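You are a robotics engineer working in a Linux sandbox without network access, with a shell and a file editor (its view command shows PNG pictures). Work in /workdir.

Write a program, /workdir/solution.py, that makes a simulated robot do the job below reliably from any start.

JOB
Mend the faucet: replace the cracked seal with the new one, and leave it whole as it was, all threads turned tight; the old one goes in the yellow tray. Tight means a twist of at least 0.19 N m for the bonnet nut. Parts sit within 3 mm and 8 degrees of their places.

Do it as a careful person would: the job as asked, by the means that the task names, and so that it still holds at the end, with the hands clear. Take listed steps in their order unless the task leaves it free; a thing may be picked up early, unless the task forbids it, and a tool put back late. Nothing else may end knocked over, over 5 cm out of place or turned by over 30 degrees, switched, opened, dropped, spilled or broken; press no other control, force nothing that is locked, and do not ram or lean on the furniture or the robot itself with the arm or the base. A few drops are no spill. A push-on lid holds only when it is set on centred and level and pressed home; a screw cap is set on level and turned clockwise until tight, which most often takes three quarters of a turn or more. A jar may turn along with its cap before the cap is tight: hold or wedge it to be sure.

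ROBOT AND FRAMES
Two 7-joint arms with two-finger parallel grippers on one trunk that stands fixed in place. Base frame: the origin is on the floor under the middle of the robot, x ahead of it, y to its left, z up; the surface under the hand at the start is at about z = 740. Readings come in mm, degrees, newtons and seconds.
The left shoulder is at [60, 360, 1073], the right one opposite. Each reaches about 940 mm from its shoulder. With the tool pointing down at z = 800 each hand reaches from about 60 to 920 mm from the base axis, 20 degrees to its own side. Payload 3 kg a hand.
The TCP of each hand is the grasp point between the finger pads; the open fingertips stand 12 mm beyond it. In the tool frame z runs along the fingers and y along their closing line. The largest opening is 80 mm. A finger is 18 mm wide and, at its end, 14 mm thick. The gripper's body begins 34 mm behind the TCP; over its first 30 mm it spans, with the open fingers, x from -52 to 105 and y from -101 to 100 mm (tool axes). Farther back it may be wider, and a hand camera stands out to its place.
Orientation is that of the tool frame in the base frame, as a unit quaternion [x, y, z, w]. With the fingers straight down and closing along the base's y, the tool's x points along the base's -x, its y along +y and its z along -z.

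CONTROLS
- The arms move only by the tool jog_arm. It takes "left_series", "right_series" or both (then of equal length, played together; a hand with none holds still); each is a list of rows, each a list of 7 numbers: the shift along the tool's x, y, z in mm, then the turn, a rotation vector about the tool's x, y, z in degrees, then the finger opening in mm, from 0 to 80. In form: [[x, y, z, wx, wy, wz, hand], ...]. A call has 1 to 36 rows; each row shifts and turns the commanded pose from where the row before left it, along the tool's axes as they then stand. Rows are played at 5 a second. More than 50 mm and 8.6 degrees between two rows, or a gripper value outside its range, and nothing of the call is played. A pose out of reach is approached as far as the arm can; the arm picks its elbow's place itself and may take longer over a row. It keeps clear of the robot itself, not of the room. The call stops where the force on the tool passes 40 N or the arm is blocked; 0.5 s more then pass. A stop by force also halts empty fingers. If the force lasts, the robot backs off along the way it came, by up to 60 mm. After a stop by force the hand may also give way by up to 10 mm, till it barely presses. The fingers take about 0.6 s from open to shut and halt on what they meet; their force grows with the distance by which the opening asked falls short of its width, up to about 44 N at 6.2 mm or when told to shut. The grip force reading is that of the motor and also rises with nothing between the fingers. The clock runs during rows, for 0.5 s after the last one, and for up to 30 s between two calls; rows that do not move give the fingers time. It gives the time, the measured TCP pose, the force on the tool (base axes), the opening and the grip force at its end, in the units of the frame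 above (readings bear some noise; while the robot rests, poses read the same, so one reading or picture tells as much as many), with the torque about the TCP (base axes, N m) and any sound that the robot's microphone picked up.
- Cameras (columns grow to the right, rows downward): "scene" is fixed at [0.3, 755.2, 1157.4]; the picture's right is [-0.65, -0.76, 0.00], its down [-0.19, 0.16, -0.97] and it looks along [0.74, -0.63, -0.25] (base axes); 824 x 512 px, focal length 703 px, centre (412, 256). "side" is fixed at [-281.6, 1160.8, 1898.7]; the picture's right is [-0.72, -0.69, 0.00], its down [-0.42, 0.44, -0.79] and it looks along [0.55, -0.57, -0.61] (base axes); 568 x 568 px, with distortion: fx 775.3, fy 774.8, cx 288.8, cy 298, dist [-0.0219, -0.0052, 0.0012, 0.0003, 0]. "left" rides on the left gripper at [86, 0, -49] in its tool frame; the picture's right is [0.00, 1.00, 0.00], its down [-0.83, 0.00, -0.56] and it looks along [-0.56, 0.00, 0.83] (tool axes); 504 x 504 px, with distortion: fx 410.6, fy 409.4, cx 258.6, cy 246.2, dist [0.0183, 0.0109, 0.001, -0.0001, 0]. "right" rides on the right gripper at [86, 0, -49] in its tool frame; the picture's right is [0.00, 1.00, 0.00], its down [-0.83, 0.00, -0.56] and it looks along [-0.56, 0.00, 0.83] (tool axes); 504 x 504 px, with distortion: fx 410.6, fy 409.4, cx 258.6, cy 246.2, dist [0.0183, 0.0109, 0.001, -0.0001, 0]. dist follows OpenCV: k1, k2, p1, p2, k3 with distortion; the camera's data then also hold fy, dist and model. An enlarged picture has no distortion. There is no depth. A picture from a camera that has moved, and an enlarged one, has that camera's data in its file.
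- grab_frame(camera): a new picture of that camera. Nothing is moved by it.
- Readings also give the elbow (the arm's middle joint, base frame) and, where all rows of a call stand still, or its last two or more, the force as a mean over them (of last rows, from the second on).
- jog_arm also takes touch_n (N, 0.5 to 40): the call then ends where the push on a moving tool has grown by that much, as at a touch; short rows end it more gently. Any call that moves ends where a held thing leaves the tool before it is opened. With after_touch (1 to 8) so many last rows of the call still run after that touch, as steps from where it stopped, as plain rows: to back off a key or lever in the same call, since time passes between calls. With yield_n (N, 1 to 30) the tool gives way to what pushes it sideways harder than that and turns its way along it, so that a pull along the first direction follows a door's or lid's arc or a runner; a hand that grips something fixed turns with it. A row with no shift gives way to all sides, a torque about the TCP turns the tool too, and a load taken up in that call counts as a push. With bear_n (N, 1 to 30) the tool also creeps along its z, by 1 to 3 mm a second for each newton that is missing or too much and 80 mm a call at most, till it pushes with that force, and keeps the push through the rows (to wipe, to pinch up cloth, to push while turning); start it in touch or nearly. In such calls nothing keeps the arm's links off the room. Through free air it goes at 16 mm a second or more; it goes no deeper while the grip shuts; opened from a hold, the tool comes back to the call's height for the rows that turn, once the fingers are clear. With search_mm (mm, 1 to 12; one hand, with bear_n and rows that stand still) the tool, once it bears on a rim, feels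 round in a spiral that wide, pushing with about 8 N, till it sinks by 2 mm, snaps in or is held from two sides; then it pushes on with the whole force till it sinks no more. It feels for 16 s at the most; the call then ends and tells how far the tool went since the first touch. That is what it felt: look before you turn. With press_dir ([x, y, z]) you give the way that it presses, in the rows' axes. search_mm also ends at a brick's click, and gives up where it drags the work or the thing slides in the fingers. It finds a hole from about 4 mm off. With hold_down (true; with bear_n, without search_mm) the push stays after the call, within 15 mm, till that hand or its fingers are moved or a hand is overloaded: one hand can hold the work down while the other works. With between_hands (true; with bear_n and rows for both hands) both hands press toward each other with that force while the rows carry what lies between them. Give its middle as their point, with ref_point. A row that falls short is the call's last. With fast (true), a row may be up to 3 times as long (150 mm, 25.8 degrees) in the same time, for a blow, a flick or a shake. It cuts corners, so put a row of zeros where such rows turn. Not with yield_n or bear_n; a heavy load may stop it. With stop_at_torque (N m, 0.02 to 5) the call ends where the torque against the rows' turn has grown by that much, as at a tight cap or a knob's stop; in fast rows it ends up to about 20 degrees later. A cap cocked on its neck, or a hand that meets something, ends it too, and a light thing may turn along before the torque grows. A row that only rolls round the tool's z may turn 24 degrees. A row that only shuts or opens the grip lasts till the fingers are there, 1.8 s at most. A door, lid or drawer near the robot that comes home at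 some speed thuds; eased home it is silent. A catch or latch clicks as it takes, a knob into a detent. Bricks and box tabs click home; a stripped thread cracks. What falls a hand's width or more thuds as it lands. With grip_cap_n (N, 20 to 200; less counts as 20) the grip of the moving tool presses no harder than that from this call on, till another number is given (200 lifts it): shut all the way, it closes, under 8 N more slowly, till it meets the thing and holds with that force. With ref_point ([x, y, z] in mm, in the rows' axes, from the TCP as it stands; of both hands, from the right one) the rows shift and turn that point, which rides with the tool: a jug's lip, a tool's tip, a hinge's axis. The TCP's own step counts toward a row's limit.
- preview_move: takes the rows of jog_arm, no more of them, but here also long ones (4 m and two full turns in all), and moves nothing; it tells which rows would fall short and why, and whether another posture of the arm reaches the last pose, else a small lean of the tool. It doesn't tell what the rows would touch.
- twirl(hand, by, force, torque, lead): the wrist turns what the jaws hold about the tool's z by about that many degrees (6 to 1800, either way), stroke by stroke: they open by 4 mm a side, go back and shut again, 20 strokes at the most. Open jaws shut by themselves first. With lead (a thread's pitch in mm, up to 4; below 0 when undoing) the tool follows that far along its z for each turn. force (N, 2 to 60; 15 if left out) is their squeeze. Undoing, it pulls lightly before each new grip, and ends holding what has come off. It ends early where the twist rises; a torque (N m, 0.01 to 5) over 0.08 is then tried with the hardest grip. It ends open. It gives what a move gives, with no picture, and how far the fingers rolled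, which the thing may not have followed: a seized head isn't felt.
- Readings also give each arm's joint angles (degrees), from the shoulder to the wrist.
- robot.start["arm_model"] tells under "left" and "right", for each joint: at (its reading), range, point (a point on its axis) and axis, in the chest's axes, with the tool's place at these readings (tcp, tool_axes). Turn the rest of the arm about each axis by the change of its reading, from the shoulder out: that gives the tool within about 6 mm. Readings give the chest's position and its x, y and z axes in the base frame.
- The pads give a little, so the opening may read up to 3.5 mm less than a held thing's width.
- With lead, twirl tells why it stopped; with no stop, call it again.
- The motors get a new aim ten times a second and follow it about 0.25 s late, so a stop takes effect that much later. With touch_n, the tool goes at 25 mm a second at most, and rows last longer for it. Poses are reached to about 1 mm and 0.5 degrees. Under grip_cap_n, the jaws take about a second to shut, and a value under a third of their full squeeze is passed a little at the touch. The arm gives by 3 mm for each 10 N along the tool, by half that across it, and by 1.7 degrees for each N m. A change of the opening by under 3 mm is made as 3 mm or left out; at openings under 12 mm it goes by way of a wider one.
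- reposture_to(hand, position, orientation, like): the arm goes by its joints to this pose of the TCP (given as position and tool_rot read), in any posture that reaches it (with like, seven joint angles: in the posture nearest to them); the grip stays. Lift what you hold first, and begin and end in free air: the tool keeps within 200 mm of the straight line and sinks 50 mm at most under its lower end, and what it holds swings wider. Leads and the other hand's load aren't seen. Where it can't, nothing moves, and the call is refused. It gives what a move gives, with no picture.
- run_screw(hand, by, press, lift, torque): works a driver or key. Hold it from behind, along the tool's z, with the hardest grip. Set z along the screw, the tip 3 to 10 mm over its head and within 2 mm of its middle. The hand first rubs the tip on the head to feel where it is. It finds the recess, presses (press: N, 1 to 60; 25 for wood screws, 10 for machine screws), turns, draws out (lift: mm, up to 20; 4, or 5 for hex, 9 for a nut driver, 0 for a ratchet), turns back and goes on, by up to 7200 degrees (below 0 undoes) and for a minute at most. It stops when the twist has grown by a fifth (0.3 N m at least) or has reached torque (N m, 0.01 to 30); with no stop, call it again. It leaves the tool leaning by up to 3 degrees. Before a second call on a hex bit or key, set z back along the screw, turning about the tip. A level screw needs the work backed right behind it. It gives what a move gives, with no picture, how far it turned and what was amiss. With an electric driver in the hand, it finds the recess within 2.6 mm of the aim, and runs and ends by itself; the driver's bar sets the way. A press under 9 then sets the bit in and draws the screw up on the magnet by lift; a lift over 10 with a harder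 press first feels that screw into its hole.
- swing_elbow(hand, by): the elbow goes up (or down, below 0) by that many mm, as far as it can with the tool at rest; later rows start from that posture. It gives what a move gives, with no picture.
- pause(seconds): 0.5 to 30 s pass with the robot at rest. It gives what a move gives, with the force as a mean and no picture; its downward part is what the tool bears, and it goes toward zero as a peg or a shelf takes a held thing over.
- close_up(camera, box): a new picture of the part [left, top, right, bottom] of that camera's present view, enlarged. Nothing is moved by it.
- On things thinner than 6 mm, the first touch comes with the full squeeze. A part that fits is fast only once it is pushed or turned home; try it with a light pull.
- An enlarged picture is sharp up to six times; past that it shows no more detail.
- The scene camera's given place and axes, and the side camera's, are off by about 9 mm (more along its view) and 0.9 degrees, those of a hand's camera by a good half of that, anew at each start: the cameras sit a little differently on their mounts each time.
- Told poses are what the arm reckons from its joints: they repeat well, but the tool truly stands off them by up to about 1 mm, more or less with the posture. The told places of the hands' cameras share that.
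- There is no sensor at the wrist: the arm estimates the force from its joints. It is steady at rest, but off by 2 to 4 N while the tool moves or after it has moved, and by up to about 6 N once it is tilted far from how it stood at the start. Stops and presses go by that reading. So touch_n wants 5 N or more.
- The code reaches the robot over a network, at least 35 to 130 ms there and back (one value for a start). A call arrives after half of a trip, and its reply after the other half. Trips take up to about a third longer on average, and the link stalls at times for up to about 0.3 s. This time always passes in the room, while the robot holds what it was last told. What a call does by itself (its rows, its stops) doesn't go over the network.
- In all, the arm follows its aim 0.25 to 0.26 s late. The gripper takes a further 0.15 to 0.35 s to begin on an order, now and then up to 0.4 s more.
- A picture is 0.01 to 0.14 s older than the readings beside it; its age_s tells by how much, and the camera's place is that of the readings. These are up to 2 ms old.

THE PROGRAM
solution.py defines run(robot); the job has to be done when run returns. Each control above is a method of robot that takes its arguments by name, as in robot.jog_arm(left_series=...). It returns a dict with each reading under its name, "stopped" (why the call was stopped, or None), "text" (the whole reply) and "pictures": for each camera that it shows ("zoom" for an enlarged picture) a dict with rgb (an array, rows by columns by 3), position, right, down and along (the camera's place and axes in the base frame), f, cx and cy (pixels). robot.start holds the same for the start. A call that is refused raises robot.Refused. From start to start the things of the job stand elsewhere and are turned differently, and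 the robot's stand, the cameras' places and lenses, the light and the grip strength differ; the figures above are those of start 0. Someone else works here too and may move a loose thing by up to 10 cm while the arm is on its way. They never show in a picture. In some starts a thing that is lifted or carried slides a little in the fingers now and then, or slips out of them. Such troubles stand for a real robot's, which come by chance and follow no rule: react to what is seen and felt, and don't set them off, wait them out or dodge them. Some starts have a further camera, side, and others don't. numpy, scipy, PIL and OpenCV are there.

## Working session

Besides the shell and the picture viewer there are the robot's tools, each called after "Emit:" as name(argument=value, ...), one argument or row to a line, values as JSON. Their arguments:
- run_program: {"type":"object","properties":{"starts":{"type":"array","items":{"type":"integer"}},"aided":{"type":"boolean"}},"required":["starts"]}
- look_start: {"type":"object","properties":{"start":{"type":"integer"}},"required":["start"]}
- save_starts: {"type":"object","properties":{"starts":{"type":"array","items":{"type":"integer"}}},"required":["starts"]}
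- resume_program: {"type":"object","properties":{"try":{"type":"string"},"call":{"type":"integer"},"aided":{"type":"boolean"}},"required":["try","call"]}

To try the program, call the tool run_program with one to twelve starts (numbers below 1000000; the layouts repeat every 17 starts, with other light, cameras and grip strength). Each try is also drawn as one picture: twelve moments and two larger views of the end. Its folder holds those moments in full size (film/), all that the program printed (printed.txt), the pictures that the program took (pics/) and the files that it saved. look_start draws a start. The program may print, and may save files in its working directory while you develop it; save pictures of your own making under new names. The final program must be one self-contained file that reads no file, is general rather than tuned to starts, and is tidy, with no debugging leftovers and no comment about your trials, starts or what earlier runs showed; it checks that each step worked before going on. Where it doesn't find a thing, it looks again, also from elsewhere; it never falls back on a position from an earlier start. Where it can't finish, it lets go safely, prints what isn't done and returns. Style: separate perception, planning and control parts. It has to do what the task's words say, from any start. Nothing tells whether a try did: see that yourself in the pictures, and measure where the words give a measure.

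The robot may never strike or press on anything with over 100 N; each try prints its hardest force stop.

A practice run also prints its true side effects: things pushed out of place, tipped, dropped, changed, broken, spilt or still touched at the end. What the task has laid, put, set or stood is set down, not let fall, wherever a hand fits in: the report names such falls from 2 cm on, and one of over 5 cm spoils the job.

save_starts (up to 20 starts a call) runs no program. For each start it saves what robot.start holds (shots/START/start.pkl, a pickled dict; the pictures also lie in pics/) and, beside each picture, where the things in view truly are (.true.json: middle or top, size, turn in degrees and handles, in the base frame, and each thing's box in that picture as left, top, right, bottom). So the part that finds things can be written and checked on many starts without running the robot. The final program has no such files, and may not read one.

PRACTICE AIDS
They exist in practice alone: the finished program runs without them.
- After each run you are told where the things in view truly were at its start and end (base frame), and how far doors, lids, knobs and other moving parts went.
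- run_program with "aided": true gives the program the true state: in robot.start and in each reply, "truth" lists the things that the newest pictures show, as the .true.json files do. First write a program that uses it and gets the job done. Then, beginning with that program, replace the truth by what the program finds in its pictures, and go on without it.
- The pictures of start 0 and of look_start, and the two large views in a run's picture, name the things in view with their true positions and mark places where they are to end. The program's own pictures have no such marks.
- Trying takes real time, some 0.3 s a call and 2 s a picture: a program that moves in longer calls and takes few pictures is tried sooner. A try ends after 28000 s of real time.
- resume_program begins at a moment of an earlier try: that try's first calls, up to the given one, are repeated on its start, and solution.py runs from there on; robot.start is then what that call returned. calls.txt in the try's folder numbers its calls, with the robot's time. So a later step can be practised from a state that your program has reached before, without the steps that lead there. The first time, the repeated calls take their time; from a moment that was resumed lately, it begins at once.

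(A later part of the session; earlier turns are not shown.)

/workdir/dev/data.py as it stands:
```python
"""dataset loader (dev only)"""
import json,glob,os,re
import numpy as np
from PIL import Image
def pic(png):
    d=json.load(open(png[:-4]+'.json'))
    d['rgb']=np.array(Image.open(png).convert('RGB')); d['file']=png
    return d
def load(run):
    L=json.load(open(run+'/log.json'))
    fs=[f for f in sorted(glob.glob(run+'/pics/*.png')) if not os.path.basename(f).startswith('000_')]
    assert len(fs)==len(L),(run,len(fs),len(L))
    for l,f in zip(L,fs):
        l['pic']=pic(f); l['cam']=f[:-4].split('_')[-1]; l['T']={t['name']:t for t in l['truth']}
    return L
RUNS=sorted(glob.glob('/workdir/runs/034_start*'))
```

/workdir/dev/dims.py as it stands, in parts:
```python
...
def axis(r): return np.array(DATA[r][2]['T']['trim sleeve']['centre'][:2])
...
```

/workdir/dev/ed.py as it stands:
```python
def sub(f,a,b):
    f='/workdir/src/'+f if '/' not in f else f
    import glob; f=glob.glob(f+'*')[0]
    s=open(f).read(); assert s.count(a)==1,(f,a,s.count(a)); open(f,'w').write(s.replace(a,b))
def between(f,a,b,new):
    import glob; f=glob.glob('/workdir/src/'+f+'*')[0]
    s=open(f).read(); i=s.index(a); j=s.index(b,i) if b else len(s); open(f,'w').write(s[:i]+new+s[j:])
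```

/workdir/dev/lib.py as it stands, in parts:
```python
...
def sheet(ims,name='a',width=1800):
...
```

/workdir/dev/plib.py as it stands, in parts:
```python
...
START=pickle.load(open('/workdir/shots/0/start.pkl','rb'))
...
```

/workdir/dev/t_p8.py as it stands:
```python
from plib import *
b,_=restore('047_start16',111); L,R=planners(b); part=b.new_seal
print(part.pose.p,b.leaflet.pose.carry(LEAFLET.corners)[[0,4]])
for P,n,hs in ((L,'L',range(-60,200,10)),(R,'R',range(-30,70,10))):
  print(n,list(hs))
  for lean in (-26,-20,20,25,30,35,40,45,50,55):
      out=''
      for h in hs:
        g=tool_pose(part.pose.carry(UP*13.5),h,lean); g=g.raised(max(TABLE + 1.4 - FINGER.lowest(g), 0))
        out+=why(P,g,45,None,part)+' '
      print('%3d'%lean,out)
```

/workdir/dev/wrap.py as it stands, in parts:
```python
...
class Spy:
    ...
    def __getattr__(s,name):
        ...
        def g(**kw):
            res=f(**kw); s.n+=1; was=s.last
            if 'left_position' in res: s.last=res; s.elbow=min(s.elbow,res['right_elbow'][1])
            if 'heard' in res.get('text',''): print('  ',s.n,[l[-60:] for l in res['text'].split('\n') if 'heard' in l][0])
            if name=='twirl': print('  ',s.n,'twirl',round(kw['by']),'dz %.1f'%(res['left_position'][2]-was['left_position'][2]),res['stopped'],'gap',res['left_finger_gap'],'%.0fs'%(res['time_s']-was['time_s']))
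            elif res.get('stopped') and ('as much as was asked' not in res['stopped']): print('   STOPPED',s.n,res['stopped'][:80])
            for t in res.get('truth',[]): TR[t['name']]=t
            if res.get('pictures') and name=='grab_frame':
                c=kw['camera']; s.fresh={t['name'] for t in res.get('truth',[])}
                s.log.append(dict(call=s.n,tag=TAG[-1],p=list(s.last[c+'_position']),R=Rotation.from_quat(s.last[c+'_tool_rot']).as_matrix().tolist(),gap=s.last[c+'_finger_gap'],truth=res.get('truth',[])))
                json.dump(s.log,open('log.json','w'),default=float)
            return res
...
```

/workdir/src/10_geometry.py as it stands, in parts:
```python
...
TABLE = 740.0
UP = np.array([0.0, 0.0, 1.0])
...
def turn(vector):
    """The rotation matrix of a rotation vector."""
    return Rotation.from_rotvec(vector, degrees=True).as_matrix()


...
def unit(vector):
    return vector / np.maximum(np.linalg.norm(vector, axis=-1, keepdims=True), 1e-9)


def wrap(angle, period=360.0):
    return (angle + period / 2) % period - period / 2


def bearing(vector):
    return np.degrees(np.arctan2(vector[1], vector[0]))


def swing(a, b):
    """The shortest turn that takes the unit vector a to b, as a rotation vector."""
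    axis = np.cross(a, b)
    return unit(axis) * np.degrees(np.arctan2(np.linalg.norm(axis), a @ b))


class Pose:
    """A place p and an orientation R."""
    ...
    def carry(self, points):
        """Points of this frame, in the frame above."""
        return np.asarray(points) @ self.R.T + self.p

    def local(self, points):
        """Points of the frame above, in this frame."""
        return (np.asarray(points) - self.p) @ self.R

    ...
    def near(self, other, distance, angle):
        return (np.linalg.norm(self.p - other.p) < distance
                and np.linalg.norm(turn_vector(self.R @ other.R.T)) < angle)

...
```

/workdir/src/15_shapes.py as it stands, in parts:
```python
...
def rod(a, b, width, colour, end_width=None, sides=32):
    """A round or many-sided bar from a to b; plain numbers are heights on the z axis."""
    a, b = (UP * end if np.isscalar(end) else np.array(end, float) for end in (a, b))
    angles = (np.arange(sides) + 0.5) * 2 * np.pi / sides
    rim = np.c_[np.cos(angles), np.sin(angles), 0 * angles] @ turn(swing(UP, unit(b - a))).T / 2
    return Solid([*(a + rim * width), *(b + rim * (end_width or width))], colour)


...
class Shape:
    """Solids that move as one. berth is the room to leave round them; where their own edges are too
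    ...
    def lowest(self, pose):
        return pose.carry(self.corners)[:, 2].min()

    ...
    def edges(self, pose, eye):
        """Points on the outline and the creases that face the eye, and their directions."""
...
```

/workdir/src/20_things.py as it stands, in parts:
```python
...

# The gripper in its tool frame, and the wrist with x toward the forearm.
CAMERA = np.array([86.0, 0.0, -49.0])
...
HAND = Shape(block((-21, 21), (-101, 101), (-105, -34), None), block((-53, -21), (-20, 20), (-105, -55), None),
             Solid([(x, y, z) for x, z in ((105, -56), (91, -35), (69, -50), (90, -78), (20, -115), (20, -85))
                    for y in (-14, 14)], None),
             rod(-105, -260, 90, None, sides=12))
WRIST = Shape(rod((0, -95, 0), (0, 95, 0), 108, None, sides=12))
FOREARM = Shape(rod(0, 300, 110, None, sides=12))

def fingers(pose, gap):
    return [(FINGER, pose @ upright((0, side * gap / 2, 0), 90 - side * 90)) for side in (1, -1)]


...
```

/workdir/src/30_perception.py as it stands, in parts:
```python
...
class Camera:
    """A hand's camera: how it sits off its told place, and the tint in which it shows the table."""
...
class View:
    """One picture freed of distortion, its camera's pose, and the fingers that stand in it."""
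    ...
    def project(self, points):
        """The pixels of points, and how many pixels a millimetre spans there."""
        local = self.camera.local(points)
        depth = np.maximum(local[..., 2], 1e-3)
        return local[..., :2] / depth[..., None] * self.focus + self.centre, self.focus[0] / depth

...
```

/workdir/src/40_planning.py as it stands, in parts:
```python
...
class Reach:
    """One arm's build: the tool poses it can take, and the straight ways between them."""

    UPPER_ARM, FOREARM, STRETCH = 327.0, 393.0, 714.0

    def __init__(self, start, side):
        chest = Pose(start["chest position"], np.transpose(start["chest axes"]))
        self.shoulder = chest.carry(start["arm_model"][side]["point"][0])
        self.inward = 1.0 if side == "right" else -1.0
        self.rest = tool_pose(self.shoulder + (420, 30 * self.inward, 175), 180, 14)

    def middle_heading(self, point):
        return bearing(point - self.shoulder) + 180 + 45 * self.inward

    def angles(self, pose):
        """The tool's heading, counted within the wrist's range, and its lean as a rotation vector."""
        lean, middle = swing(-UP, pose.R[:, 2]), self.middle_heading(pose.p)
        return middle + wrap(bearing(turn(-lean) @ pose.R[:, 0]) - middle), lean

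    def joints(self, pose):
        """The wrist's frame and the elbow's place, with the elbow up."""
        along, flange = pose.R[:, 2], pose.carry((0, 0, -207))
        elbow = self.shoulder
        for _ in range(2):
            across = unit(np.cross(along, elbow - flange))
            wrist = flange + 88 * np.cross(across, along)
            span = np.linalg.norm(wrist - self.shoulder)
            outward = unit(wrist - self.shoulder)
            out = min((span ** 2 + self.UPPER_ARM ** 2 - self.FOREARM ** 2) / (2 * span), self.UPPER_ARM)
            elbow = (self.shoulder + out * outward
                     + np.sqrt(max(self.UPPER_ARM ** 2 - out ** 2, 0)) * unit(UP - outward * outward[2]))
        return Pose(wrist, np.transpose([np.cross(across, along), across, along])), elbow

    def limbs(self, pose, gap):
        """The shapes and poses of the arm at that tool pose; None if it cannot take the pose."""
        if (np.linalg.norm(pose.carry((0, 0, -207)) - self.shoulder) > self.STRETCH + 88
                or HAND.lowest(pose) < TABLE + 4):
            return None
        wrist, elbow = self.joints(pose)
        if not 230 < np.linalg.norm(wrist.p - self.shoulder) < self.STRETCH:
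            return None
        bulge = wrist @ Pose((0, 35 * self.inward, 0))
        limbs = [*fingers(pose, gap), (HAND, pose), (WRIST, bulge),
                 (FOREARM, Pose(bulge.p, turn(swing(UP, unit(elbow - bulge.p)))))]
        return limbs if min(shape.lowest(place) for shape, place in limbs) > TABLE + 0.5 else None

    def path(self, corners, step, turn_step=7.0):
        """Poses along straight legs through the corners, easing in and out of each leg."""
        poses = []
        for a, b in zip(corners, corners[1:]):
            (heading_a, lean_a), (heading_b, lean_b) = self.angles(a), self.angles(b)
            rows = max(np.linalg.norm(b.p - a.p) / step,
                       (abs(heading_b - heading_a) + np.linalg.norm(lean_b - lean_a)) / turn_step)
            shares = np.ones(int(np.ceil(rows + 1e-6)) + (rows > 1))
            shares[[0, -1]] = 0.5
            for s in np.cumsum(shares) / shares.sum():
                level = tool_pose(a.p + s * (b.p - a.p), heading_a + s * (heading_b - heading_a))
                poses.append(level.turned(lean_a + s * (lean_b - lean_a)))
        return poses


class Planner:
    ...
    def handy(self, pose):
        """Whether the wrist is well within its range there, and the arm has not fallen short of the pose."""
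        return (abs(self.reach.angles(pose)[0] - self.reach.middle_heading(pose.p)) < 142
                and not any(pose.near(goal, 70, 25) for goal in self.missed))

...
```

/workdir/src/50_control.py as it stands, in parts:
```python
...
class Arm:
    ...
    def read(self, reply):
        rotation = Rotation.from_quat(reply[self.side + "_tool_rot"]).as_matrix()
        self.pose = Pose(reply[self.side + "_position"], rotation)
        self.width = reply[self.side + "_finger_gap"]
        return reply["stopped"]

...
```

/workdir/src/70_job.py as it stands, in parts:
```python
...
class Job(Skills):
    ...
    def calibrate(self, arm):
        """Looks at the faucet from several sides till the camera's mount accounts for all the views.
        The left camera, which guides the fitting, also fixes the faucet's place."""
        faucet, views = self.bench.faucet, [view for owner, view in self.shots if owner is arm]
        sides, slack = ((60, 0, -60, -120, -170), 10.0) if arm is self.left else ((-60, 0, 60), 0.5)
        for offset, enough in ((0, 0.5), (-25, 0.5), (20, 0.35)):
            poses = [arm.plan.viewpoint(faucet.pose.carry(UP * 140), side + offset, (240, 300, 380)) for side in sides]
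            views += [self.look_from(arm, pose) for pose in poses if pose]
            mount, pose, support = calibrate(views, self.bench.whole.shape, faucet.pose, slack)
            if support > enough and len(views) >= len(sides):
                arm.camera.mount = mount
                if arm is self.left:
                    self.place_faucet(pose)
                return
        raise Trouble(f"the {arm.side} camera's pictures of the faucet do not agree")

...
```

View /workdir/v/a.png

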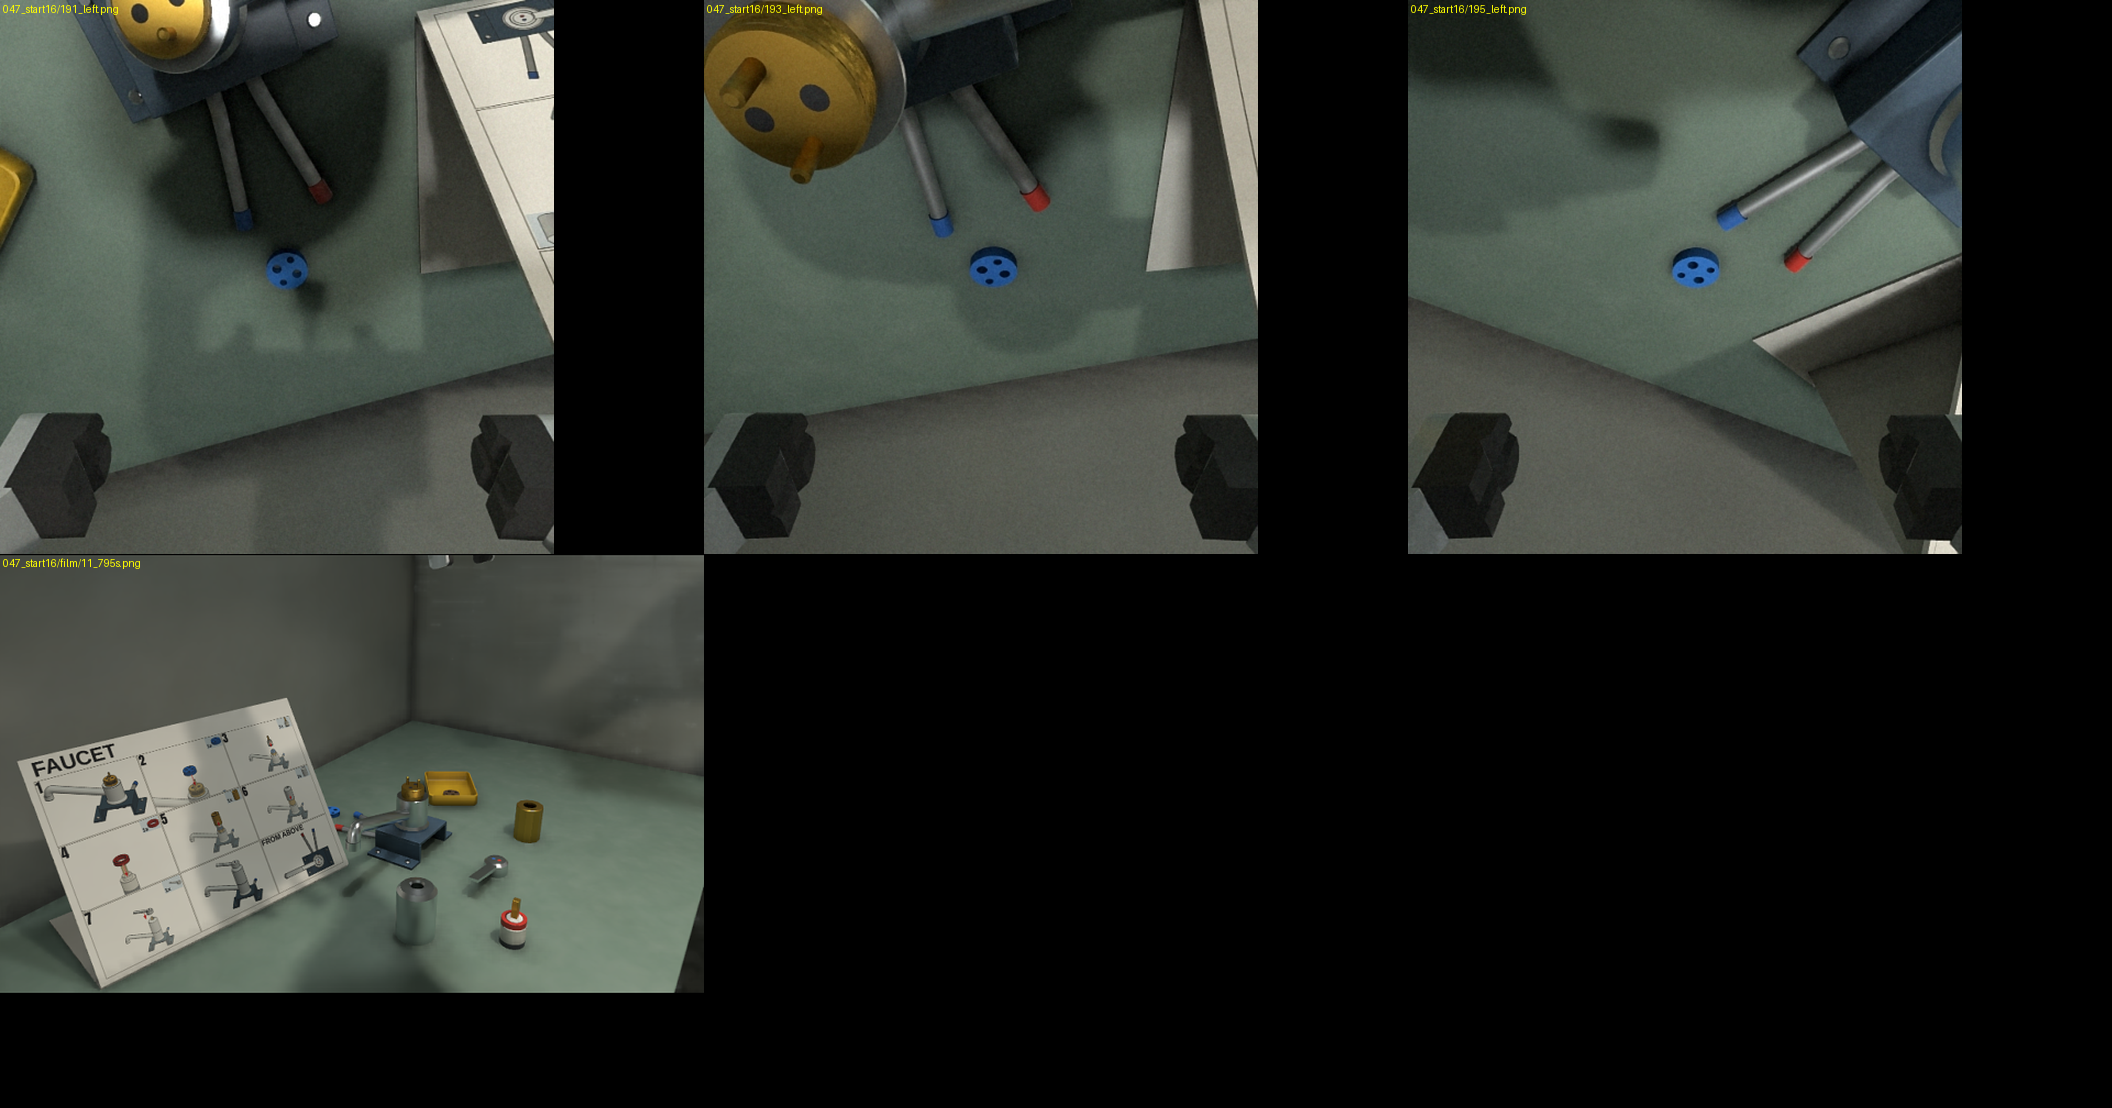

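```bash
cd /workdir/dev && ls ../shots/*/pics/000_side.png | head -20; cat > t_arm.py <<'EOF'
from lib import *
exec(open('/workdir/src/40_planning.py').read())
ims=[]
for s,cam in ((5,'scene'),(4,'scene'),(0,'side'),(2,'scene')):
    S=pickle.load(open(f'/workdir/shots/{s}/start.pkl','rb')); p=S['pictures'][cam]
    v=View(p,Camera()); things=[]
    for side in ('left','right'):
        r=Reach(S,side); pose=Pose(S[side+'_position'],Rotation.from_quat(S[side+'_tool_rot']).as_matrix())
        things+=r.limbs(pose,80)[2:]
    im=cv2.resize((255*((np.exp(v.image)-30).clip(0,255)/255)**0.8).astype(np.uint8),None,fx=3,fy=3,interpolation=cv2.INTER_CUBIC); allp=[]
    for shape,pose in things:
        pts,_=shape.edges(pose,v.camera.p); px=v.project(pose.carry(pts))[0]; allp.append(px)
        for q in (px+0.5)*3-0.5: cv2.circle(im,(int(q[0]),int(q[1])),1,(0,255,0),-1)
    allp=np.vstack(allp); a=((allp.min(0)-12)*3).clip(0).astype(int); b=((allp.max(0)+12)*3).astype(int)
    ims.append(Image.fromarray(im[a[1]:b[1],a[0]:b[0]]))
sheet(ims[:3],width=2000)
EOF
python3 t_arm.py
```

```text
../shots/0/pics/000_side.png
../shots/1/pics/000_side.png
../shots/10/pics/000_side.png
../shots/11/pics/000_side.png
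../shots/12/pics/000_side.png
../shots/13/pics/000_side.png
../shots/14/pics/000_side.png
../shots/15/pics/000_side.png
../shots/16/pics/000_side.png
../shots/2/pics/000_side.png
../shots/3/pics/000_side.png
../shots/4/pics/000_side.png
../shots/5/pics/000_side.png
../shots/6/pics/000_side.png
../shots/7/pics/000_side.png
../shots/8/pics/000_side.png
../shots/9/pics/000_side.png
```

View /workdir/v/a.png

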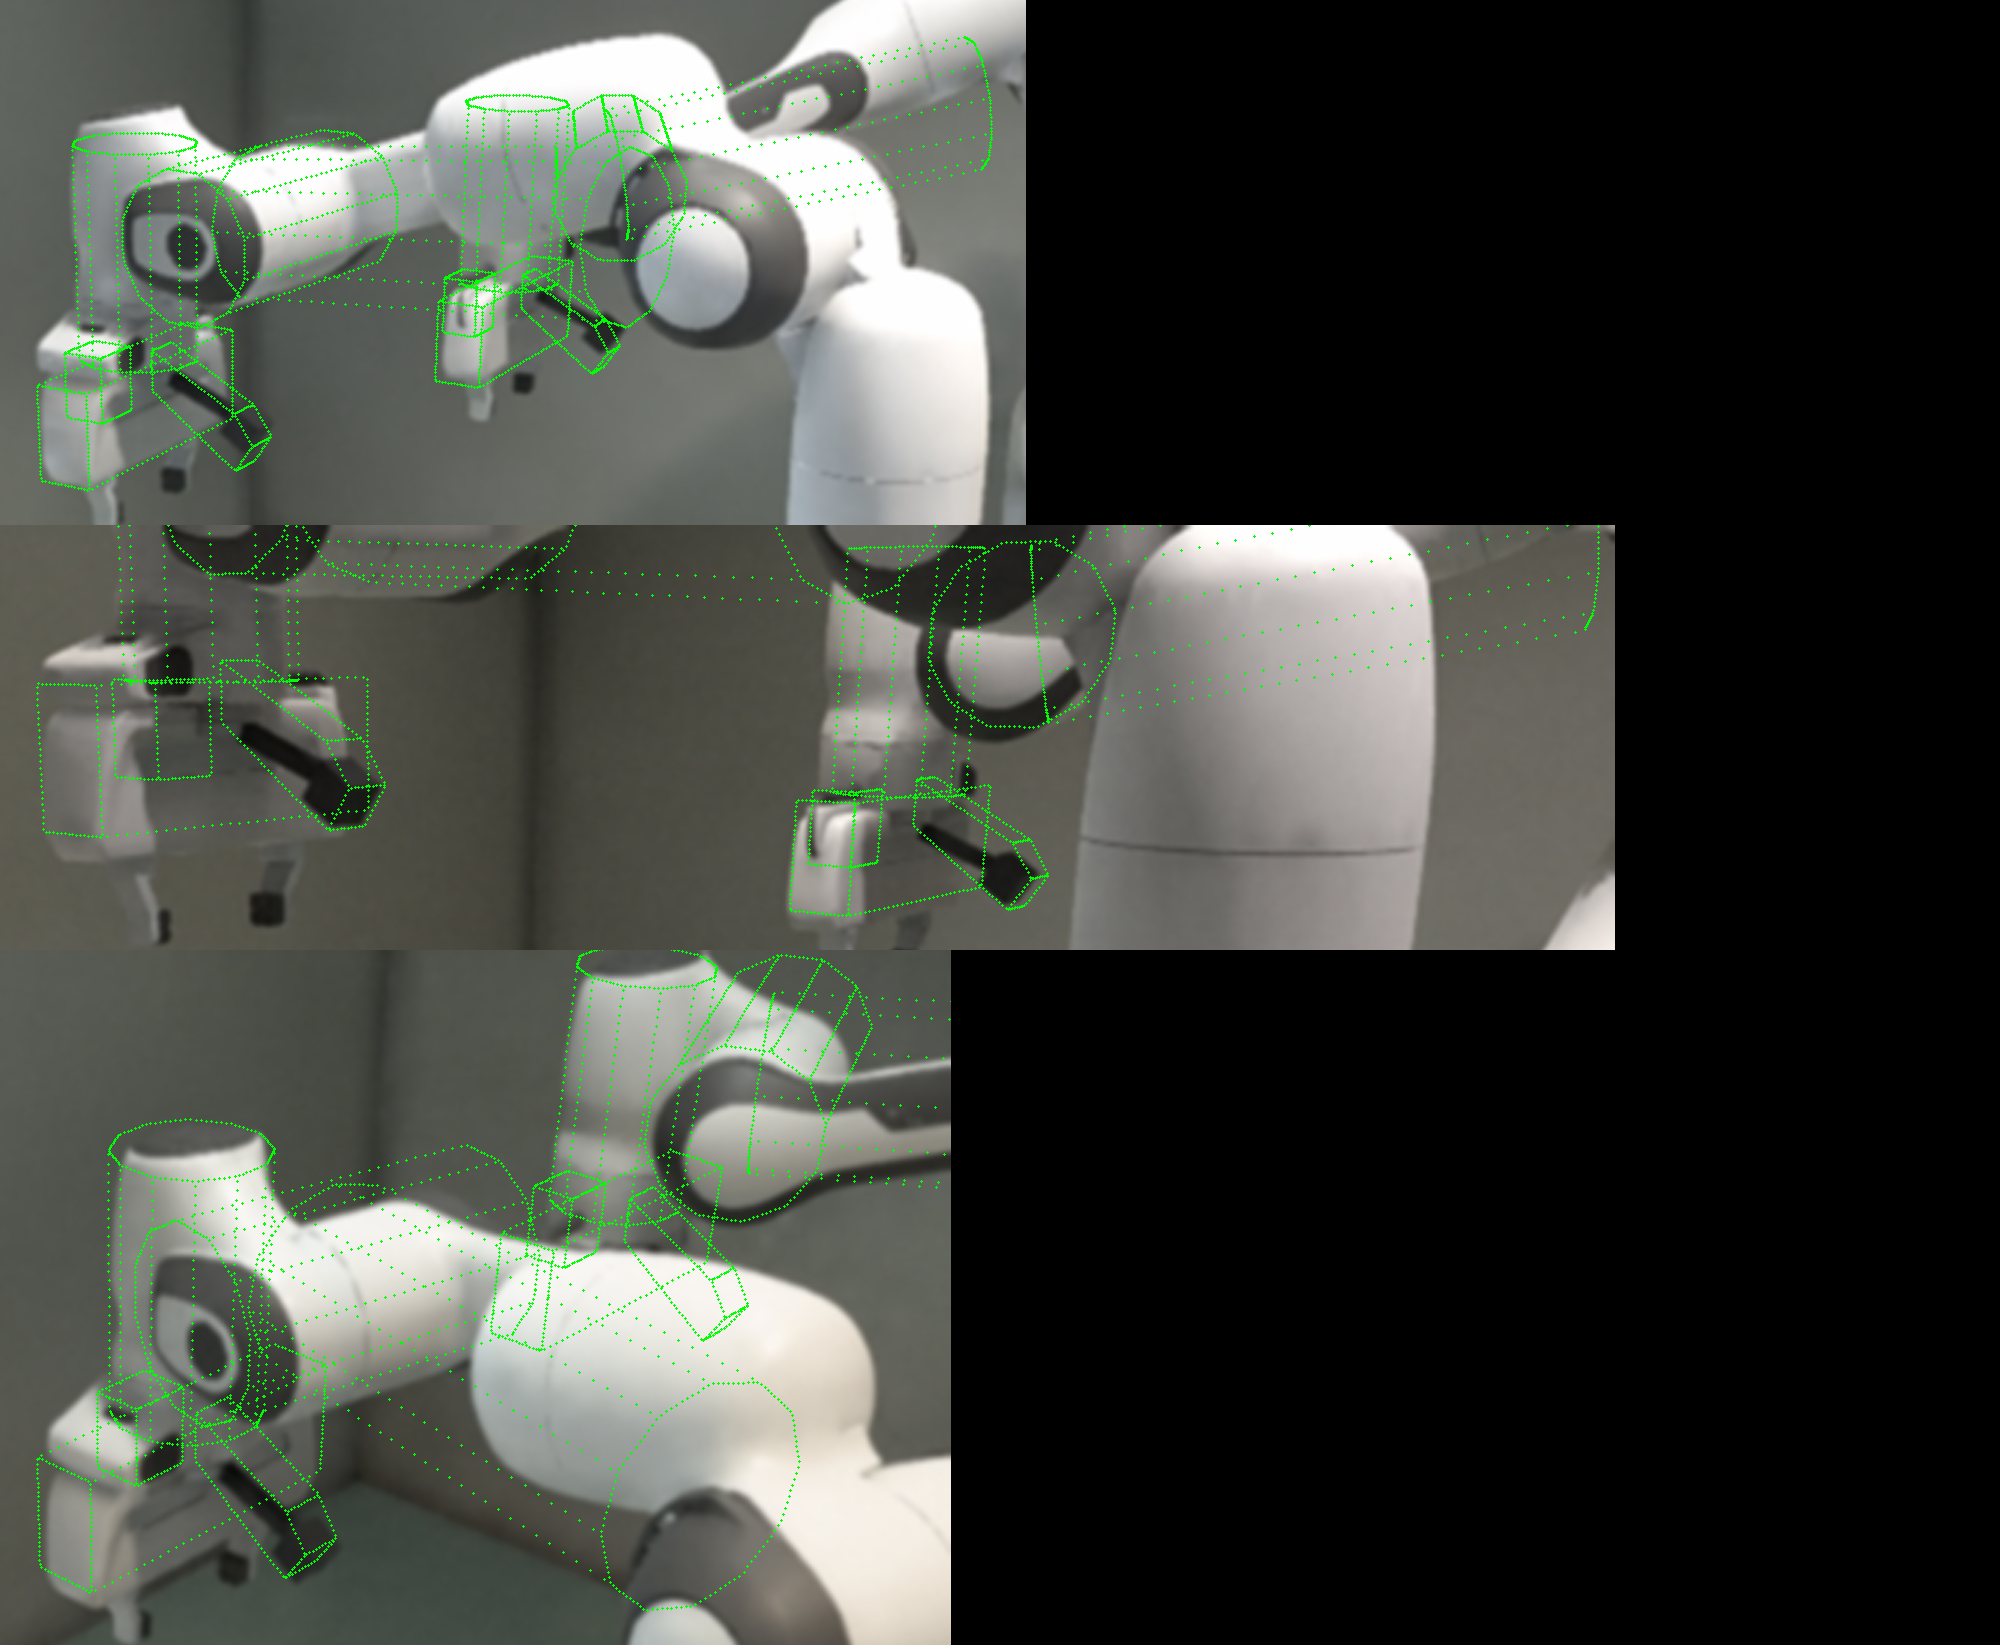

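```bash
cd /workdir/dev && python3 - <<'EOF'
from ed import *
between('20','WRIST = Shape','\n\ndef fingers','''WRIST = Shape(rod(-58, 112, 97, None, sides=16), rod(112, 131, 97, None, 72, sides=16))
FOREARM = Shape(rod((85, 0, 0), (60, 0, 220), 84, None, sides=12), rod(190, 390, 120, None, sides=12))
''')
sub('20','# The gripper in its tool frame, and the wrist with x toward the forearm.','# The gripper in its tool frame; the wrist and the forearm, each along its own axis.')
between('40','    def joints(self','    def path','''    def joints(self, pose):
        """The places of the wrist and the elbow, with the elbow up."""
        along, flange = pose.R[:, 2], pose.carry((0, 0, -207))
        elbow = self.shoulder
        for _ in range(2):
            wrist = flange + 88 * unit(np.cross(np.cross(along, elbow - flange), along))
            span = np.linalg.norm(wrist - self.shoulder)
            outward = unit(wrist - self.shoulder)
            out = min((span ** 2 + self.UPPER_ARM ** 2 - self.FOREARM ** 2) / (2 * span), self.UPPER_ARM)
            elbow = (self.shoulder + out * outward
                     + np.sqrt(max(self.UPPER_ARM ** 2 - out ** 2, 0)) * unit(UP - outward * outward[2]))
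        return wrist, elbow

    def roll(self, pose):
        """How far the last joint stands from the middle of its range at that tool pose."""
        return wrap(bearing(pose.local(self.joints(pose)[0])) - 45 * self.inward)

    def limbs(self, pose, gap):
        """The shapes and poses of the arm at that tool pose; None if it cannot take the pose."""
        if (np.linalg.norm(pose.carry((0, 0, -207)) - self.shoulder) > self.STRETCH + 88
                or HAND.lowest(pose) < TABLE + 4):
            return None
        wrist, elbow = self.joints(pose)
        if not 230 < np.linalg.norm(wrist - self.shoulder) < self.STRETCH:
            return None
        along = unit(elbow - wrist)
        inner = self.inward * unit(np.cross(pose.R[:, 2], wrist - pose.p))
        limbs = [*fingers(pose, gap), (HAND, pose), (WRIST, Pose(wrist, turn(swing(UP, inner)))),
                 (FOREARM, Pose(wrist, np.transpose([inner, np.cross(along, inner), along])))]
        return limbs if min(shape.lowest(place) for shape, place in limbs) > TABLE + 0.5 else None

''')
sub('40','''        return (abs(self.reach.angles(pose)[0] - self.reach.middle_heading(pose.p)) < 142
                and not any(pose.near(goal, 70, 25) for goal in self.missed))''','''        return abs(self.reach.roll(pose)) < 155 and not any(pose.near(goal, 70, 25) for goal in self.missed)''')
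sub('40','327.0, 393.0, 714.0','327.0, 393.0, 717.0')
EOF
python3 - <<'EOF'
from plib import *
for s in ('left','right'):
    r=Reach(START,s); pose=Pose(START[s+'_position'],Rotation.from_quat(START[s+'_tool_rot']).as_matrix()); print(r.roll(pose),START[s+'_joint angles'][6]+45,r.angles(pose)[0]-r.middle_heading(pose.p))
r=Reach(START,'left'); print(r.roll(Pose([789.4, 46.4, 765.8],Rotation.from_quat([0.992, -0.001, 0.127, -0.002]).as_matrix())),-143.7+45, r.joints(Pose([789.4, 46.4, 765.8],Rotation.from_quat([0.992, -0.001, 0.127, -0.002]).as_matrix())),[358.9, 247.1, 1139.1])
EOF
sed -i 's/range(-60,200,10)/range(-60,10,5)/; s/(-26,-20,20,25,30,35,40,45,50,55)/(20,22,24,26,28,30,33,36,40,45)/' t_p8.py; python3 t_p8.py | head -12; python3 t_arm.py
```

```text
58.024220084911576 57.0 58.03626793618605
-66.45242243654796 65.7 -66.45242243654798
-106.18562047835118 -98.69999999999999 (array([662.7,  88.2, 946.9]), array([ 351.5,  228.7, 1141.6])) [358.9, 247.1, 1139.1]
[864.2  54.3 740.5] [[ 722.   195.6  740.5]
 [ 867.2  165.6 1005.3]]
L [-60, -55, -50, -45, -40, -35, -30, -25, -20, -15, -10, -5, 0, 5]
 20 .  .  .  .  .  .  .  .  .  .  .  .  .  .  
 22 .  .  .  .  .  .  .  .  .  .  .  .  .  .  
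 24 .  .  .  .  .  ok wF wF wF wF wF .  .  .  
 26 .  .  .  ,  ,  ,  wF wF wF wF wF wF wF .  
 28 .  .  ,  ,  ,  ,  wF wF wF wF wF wF wF wF 
 30 .  ,  ,  ,  ,  ,  wF wF wF wF wF wF wF wF 
 33 ,  ,  ,  ,  ,  ,  wF wF wF wF wF wF wF wF 
 36 ,  ,  ,  ,  ,  ,  wF wF wF wF wF wF wF wF 
 40 ,  ,  ,  ,  ,  ,  ,  wF wF wF wF wF wF wF 
```

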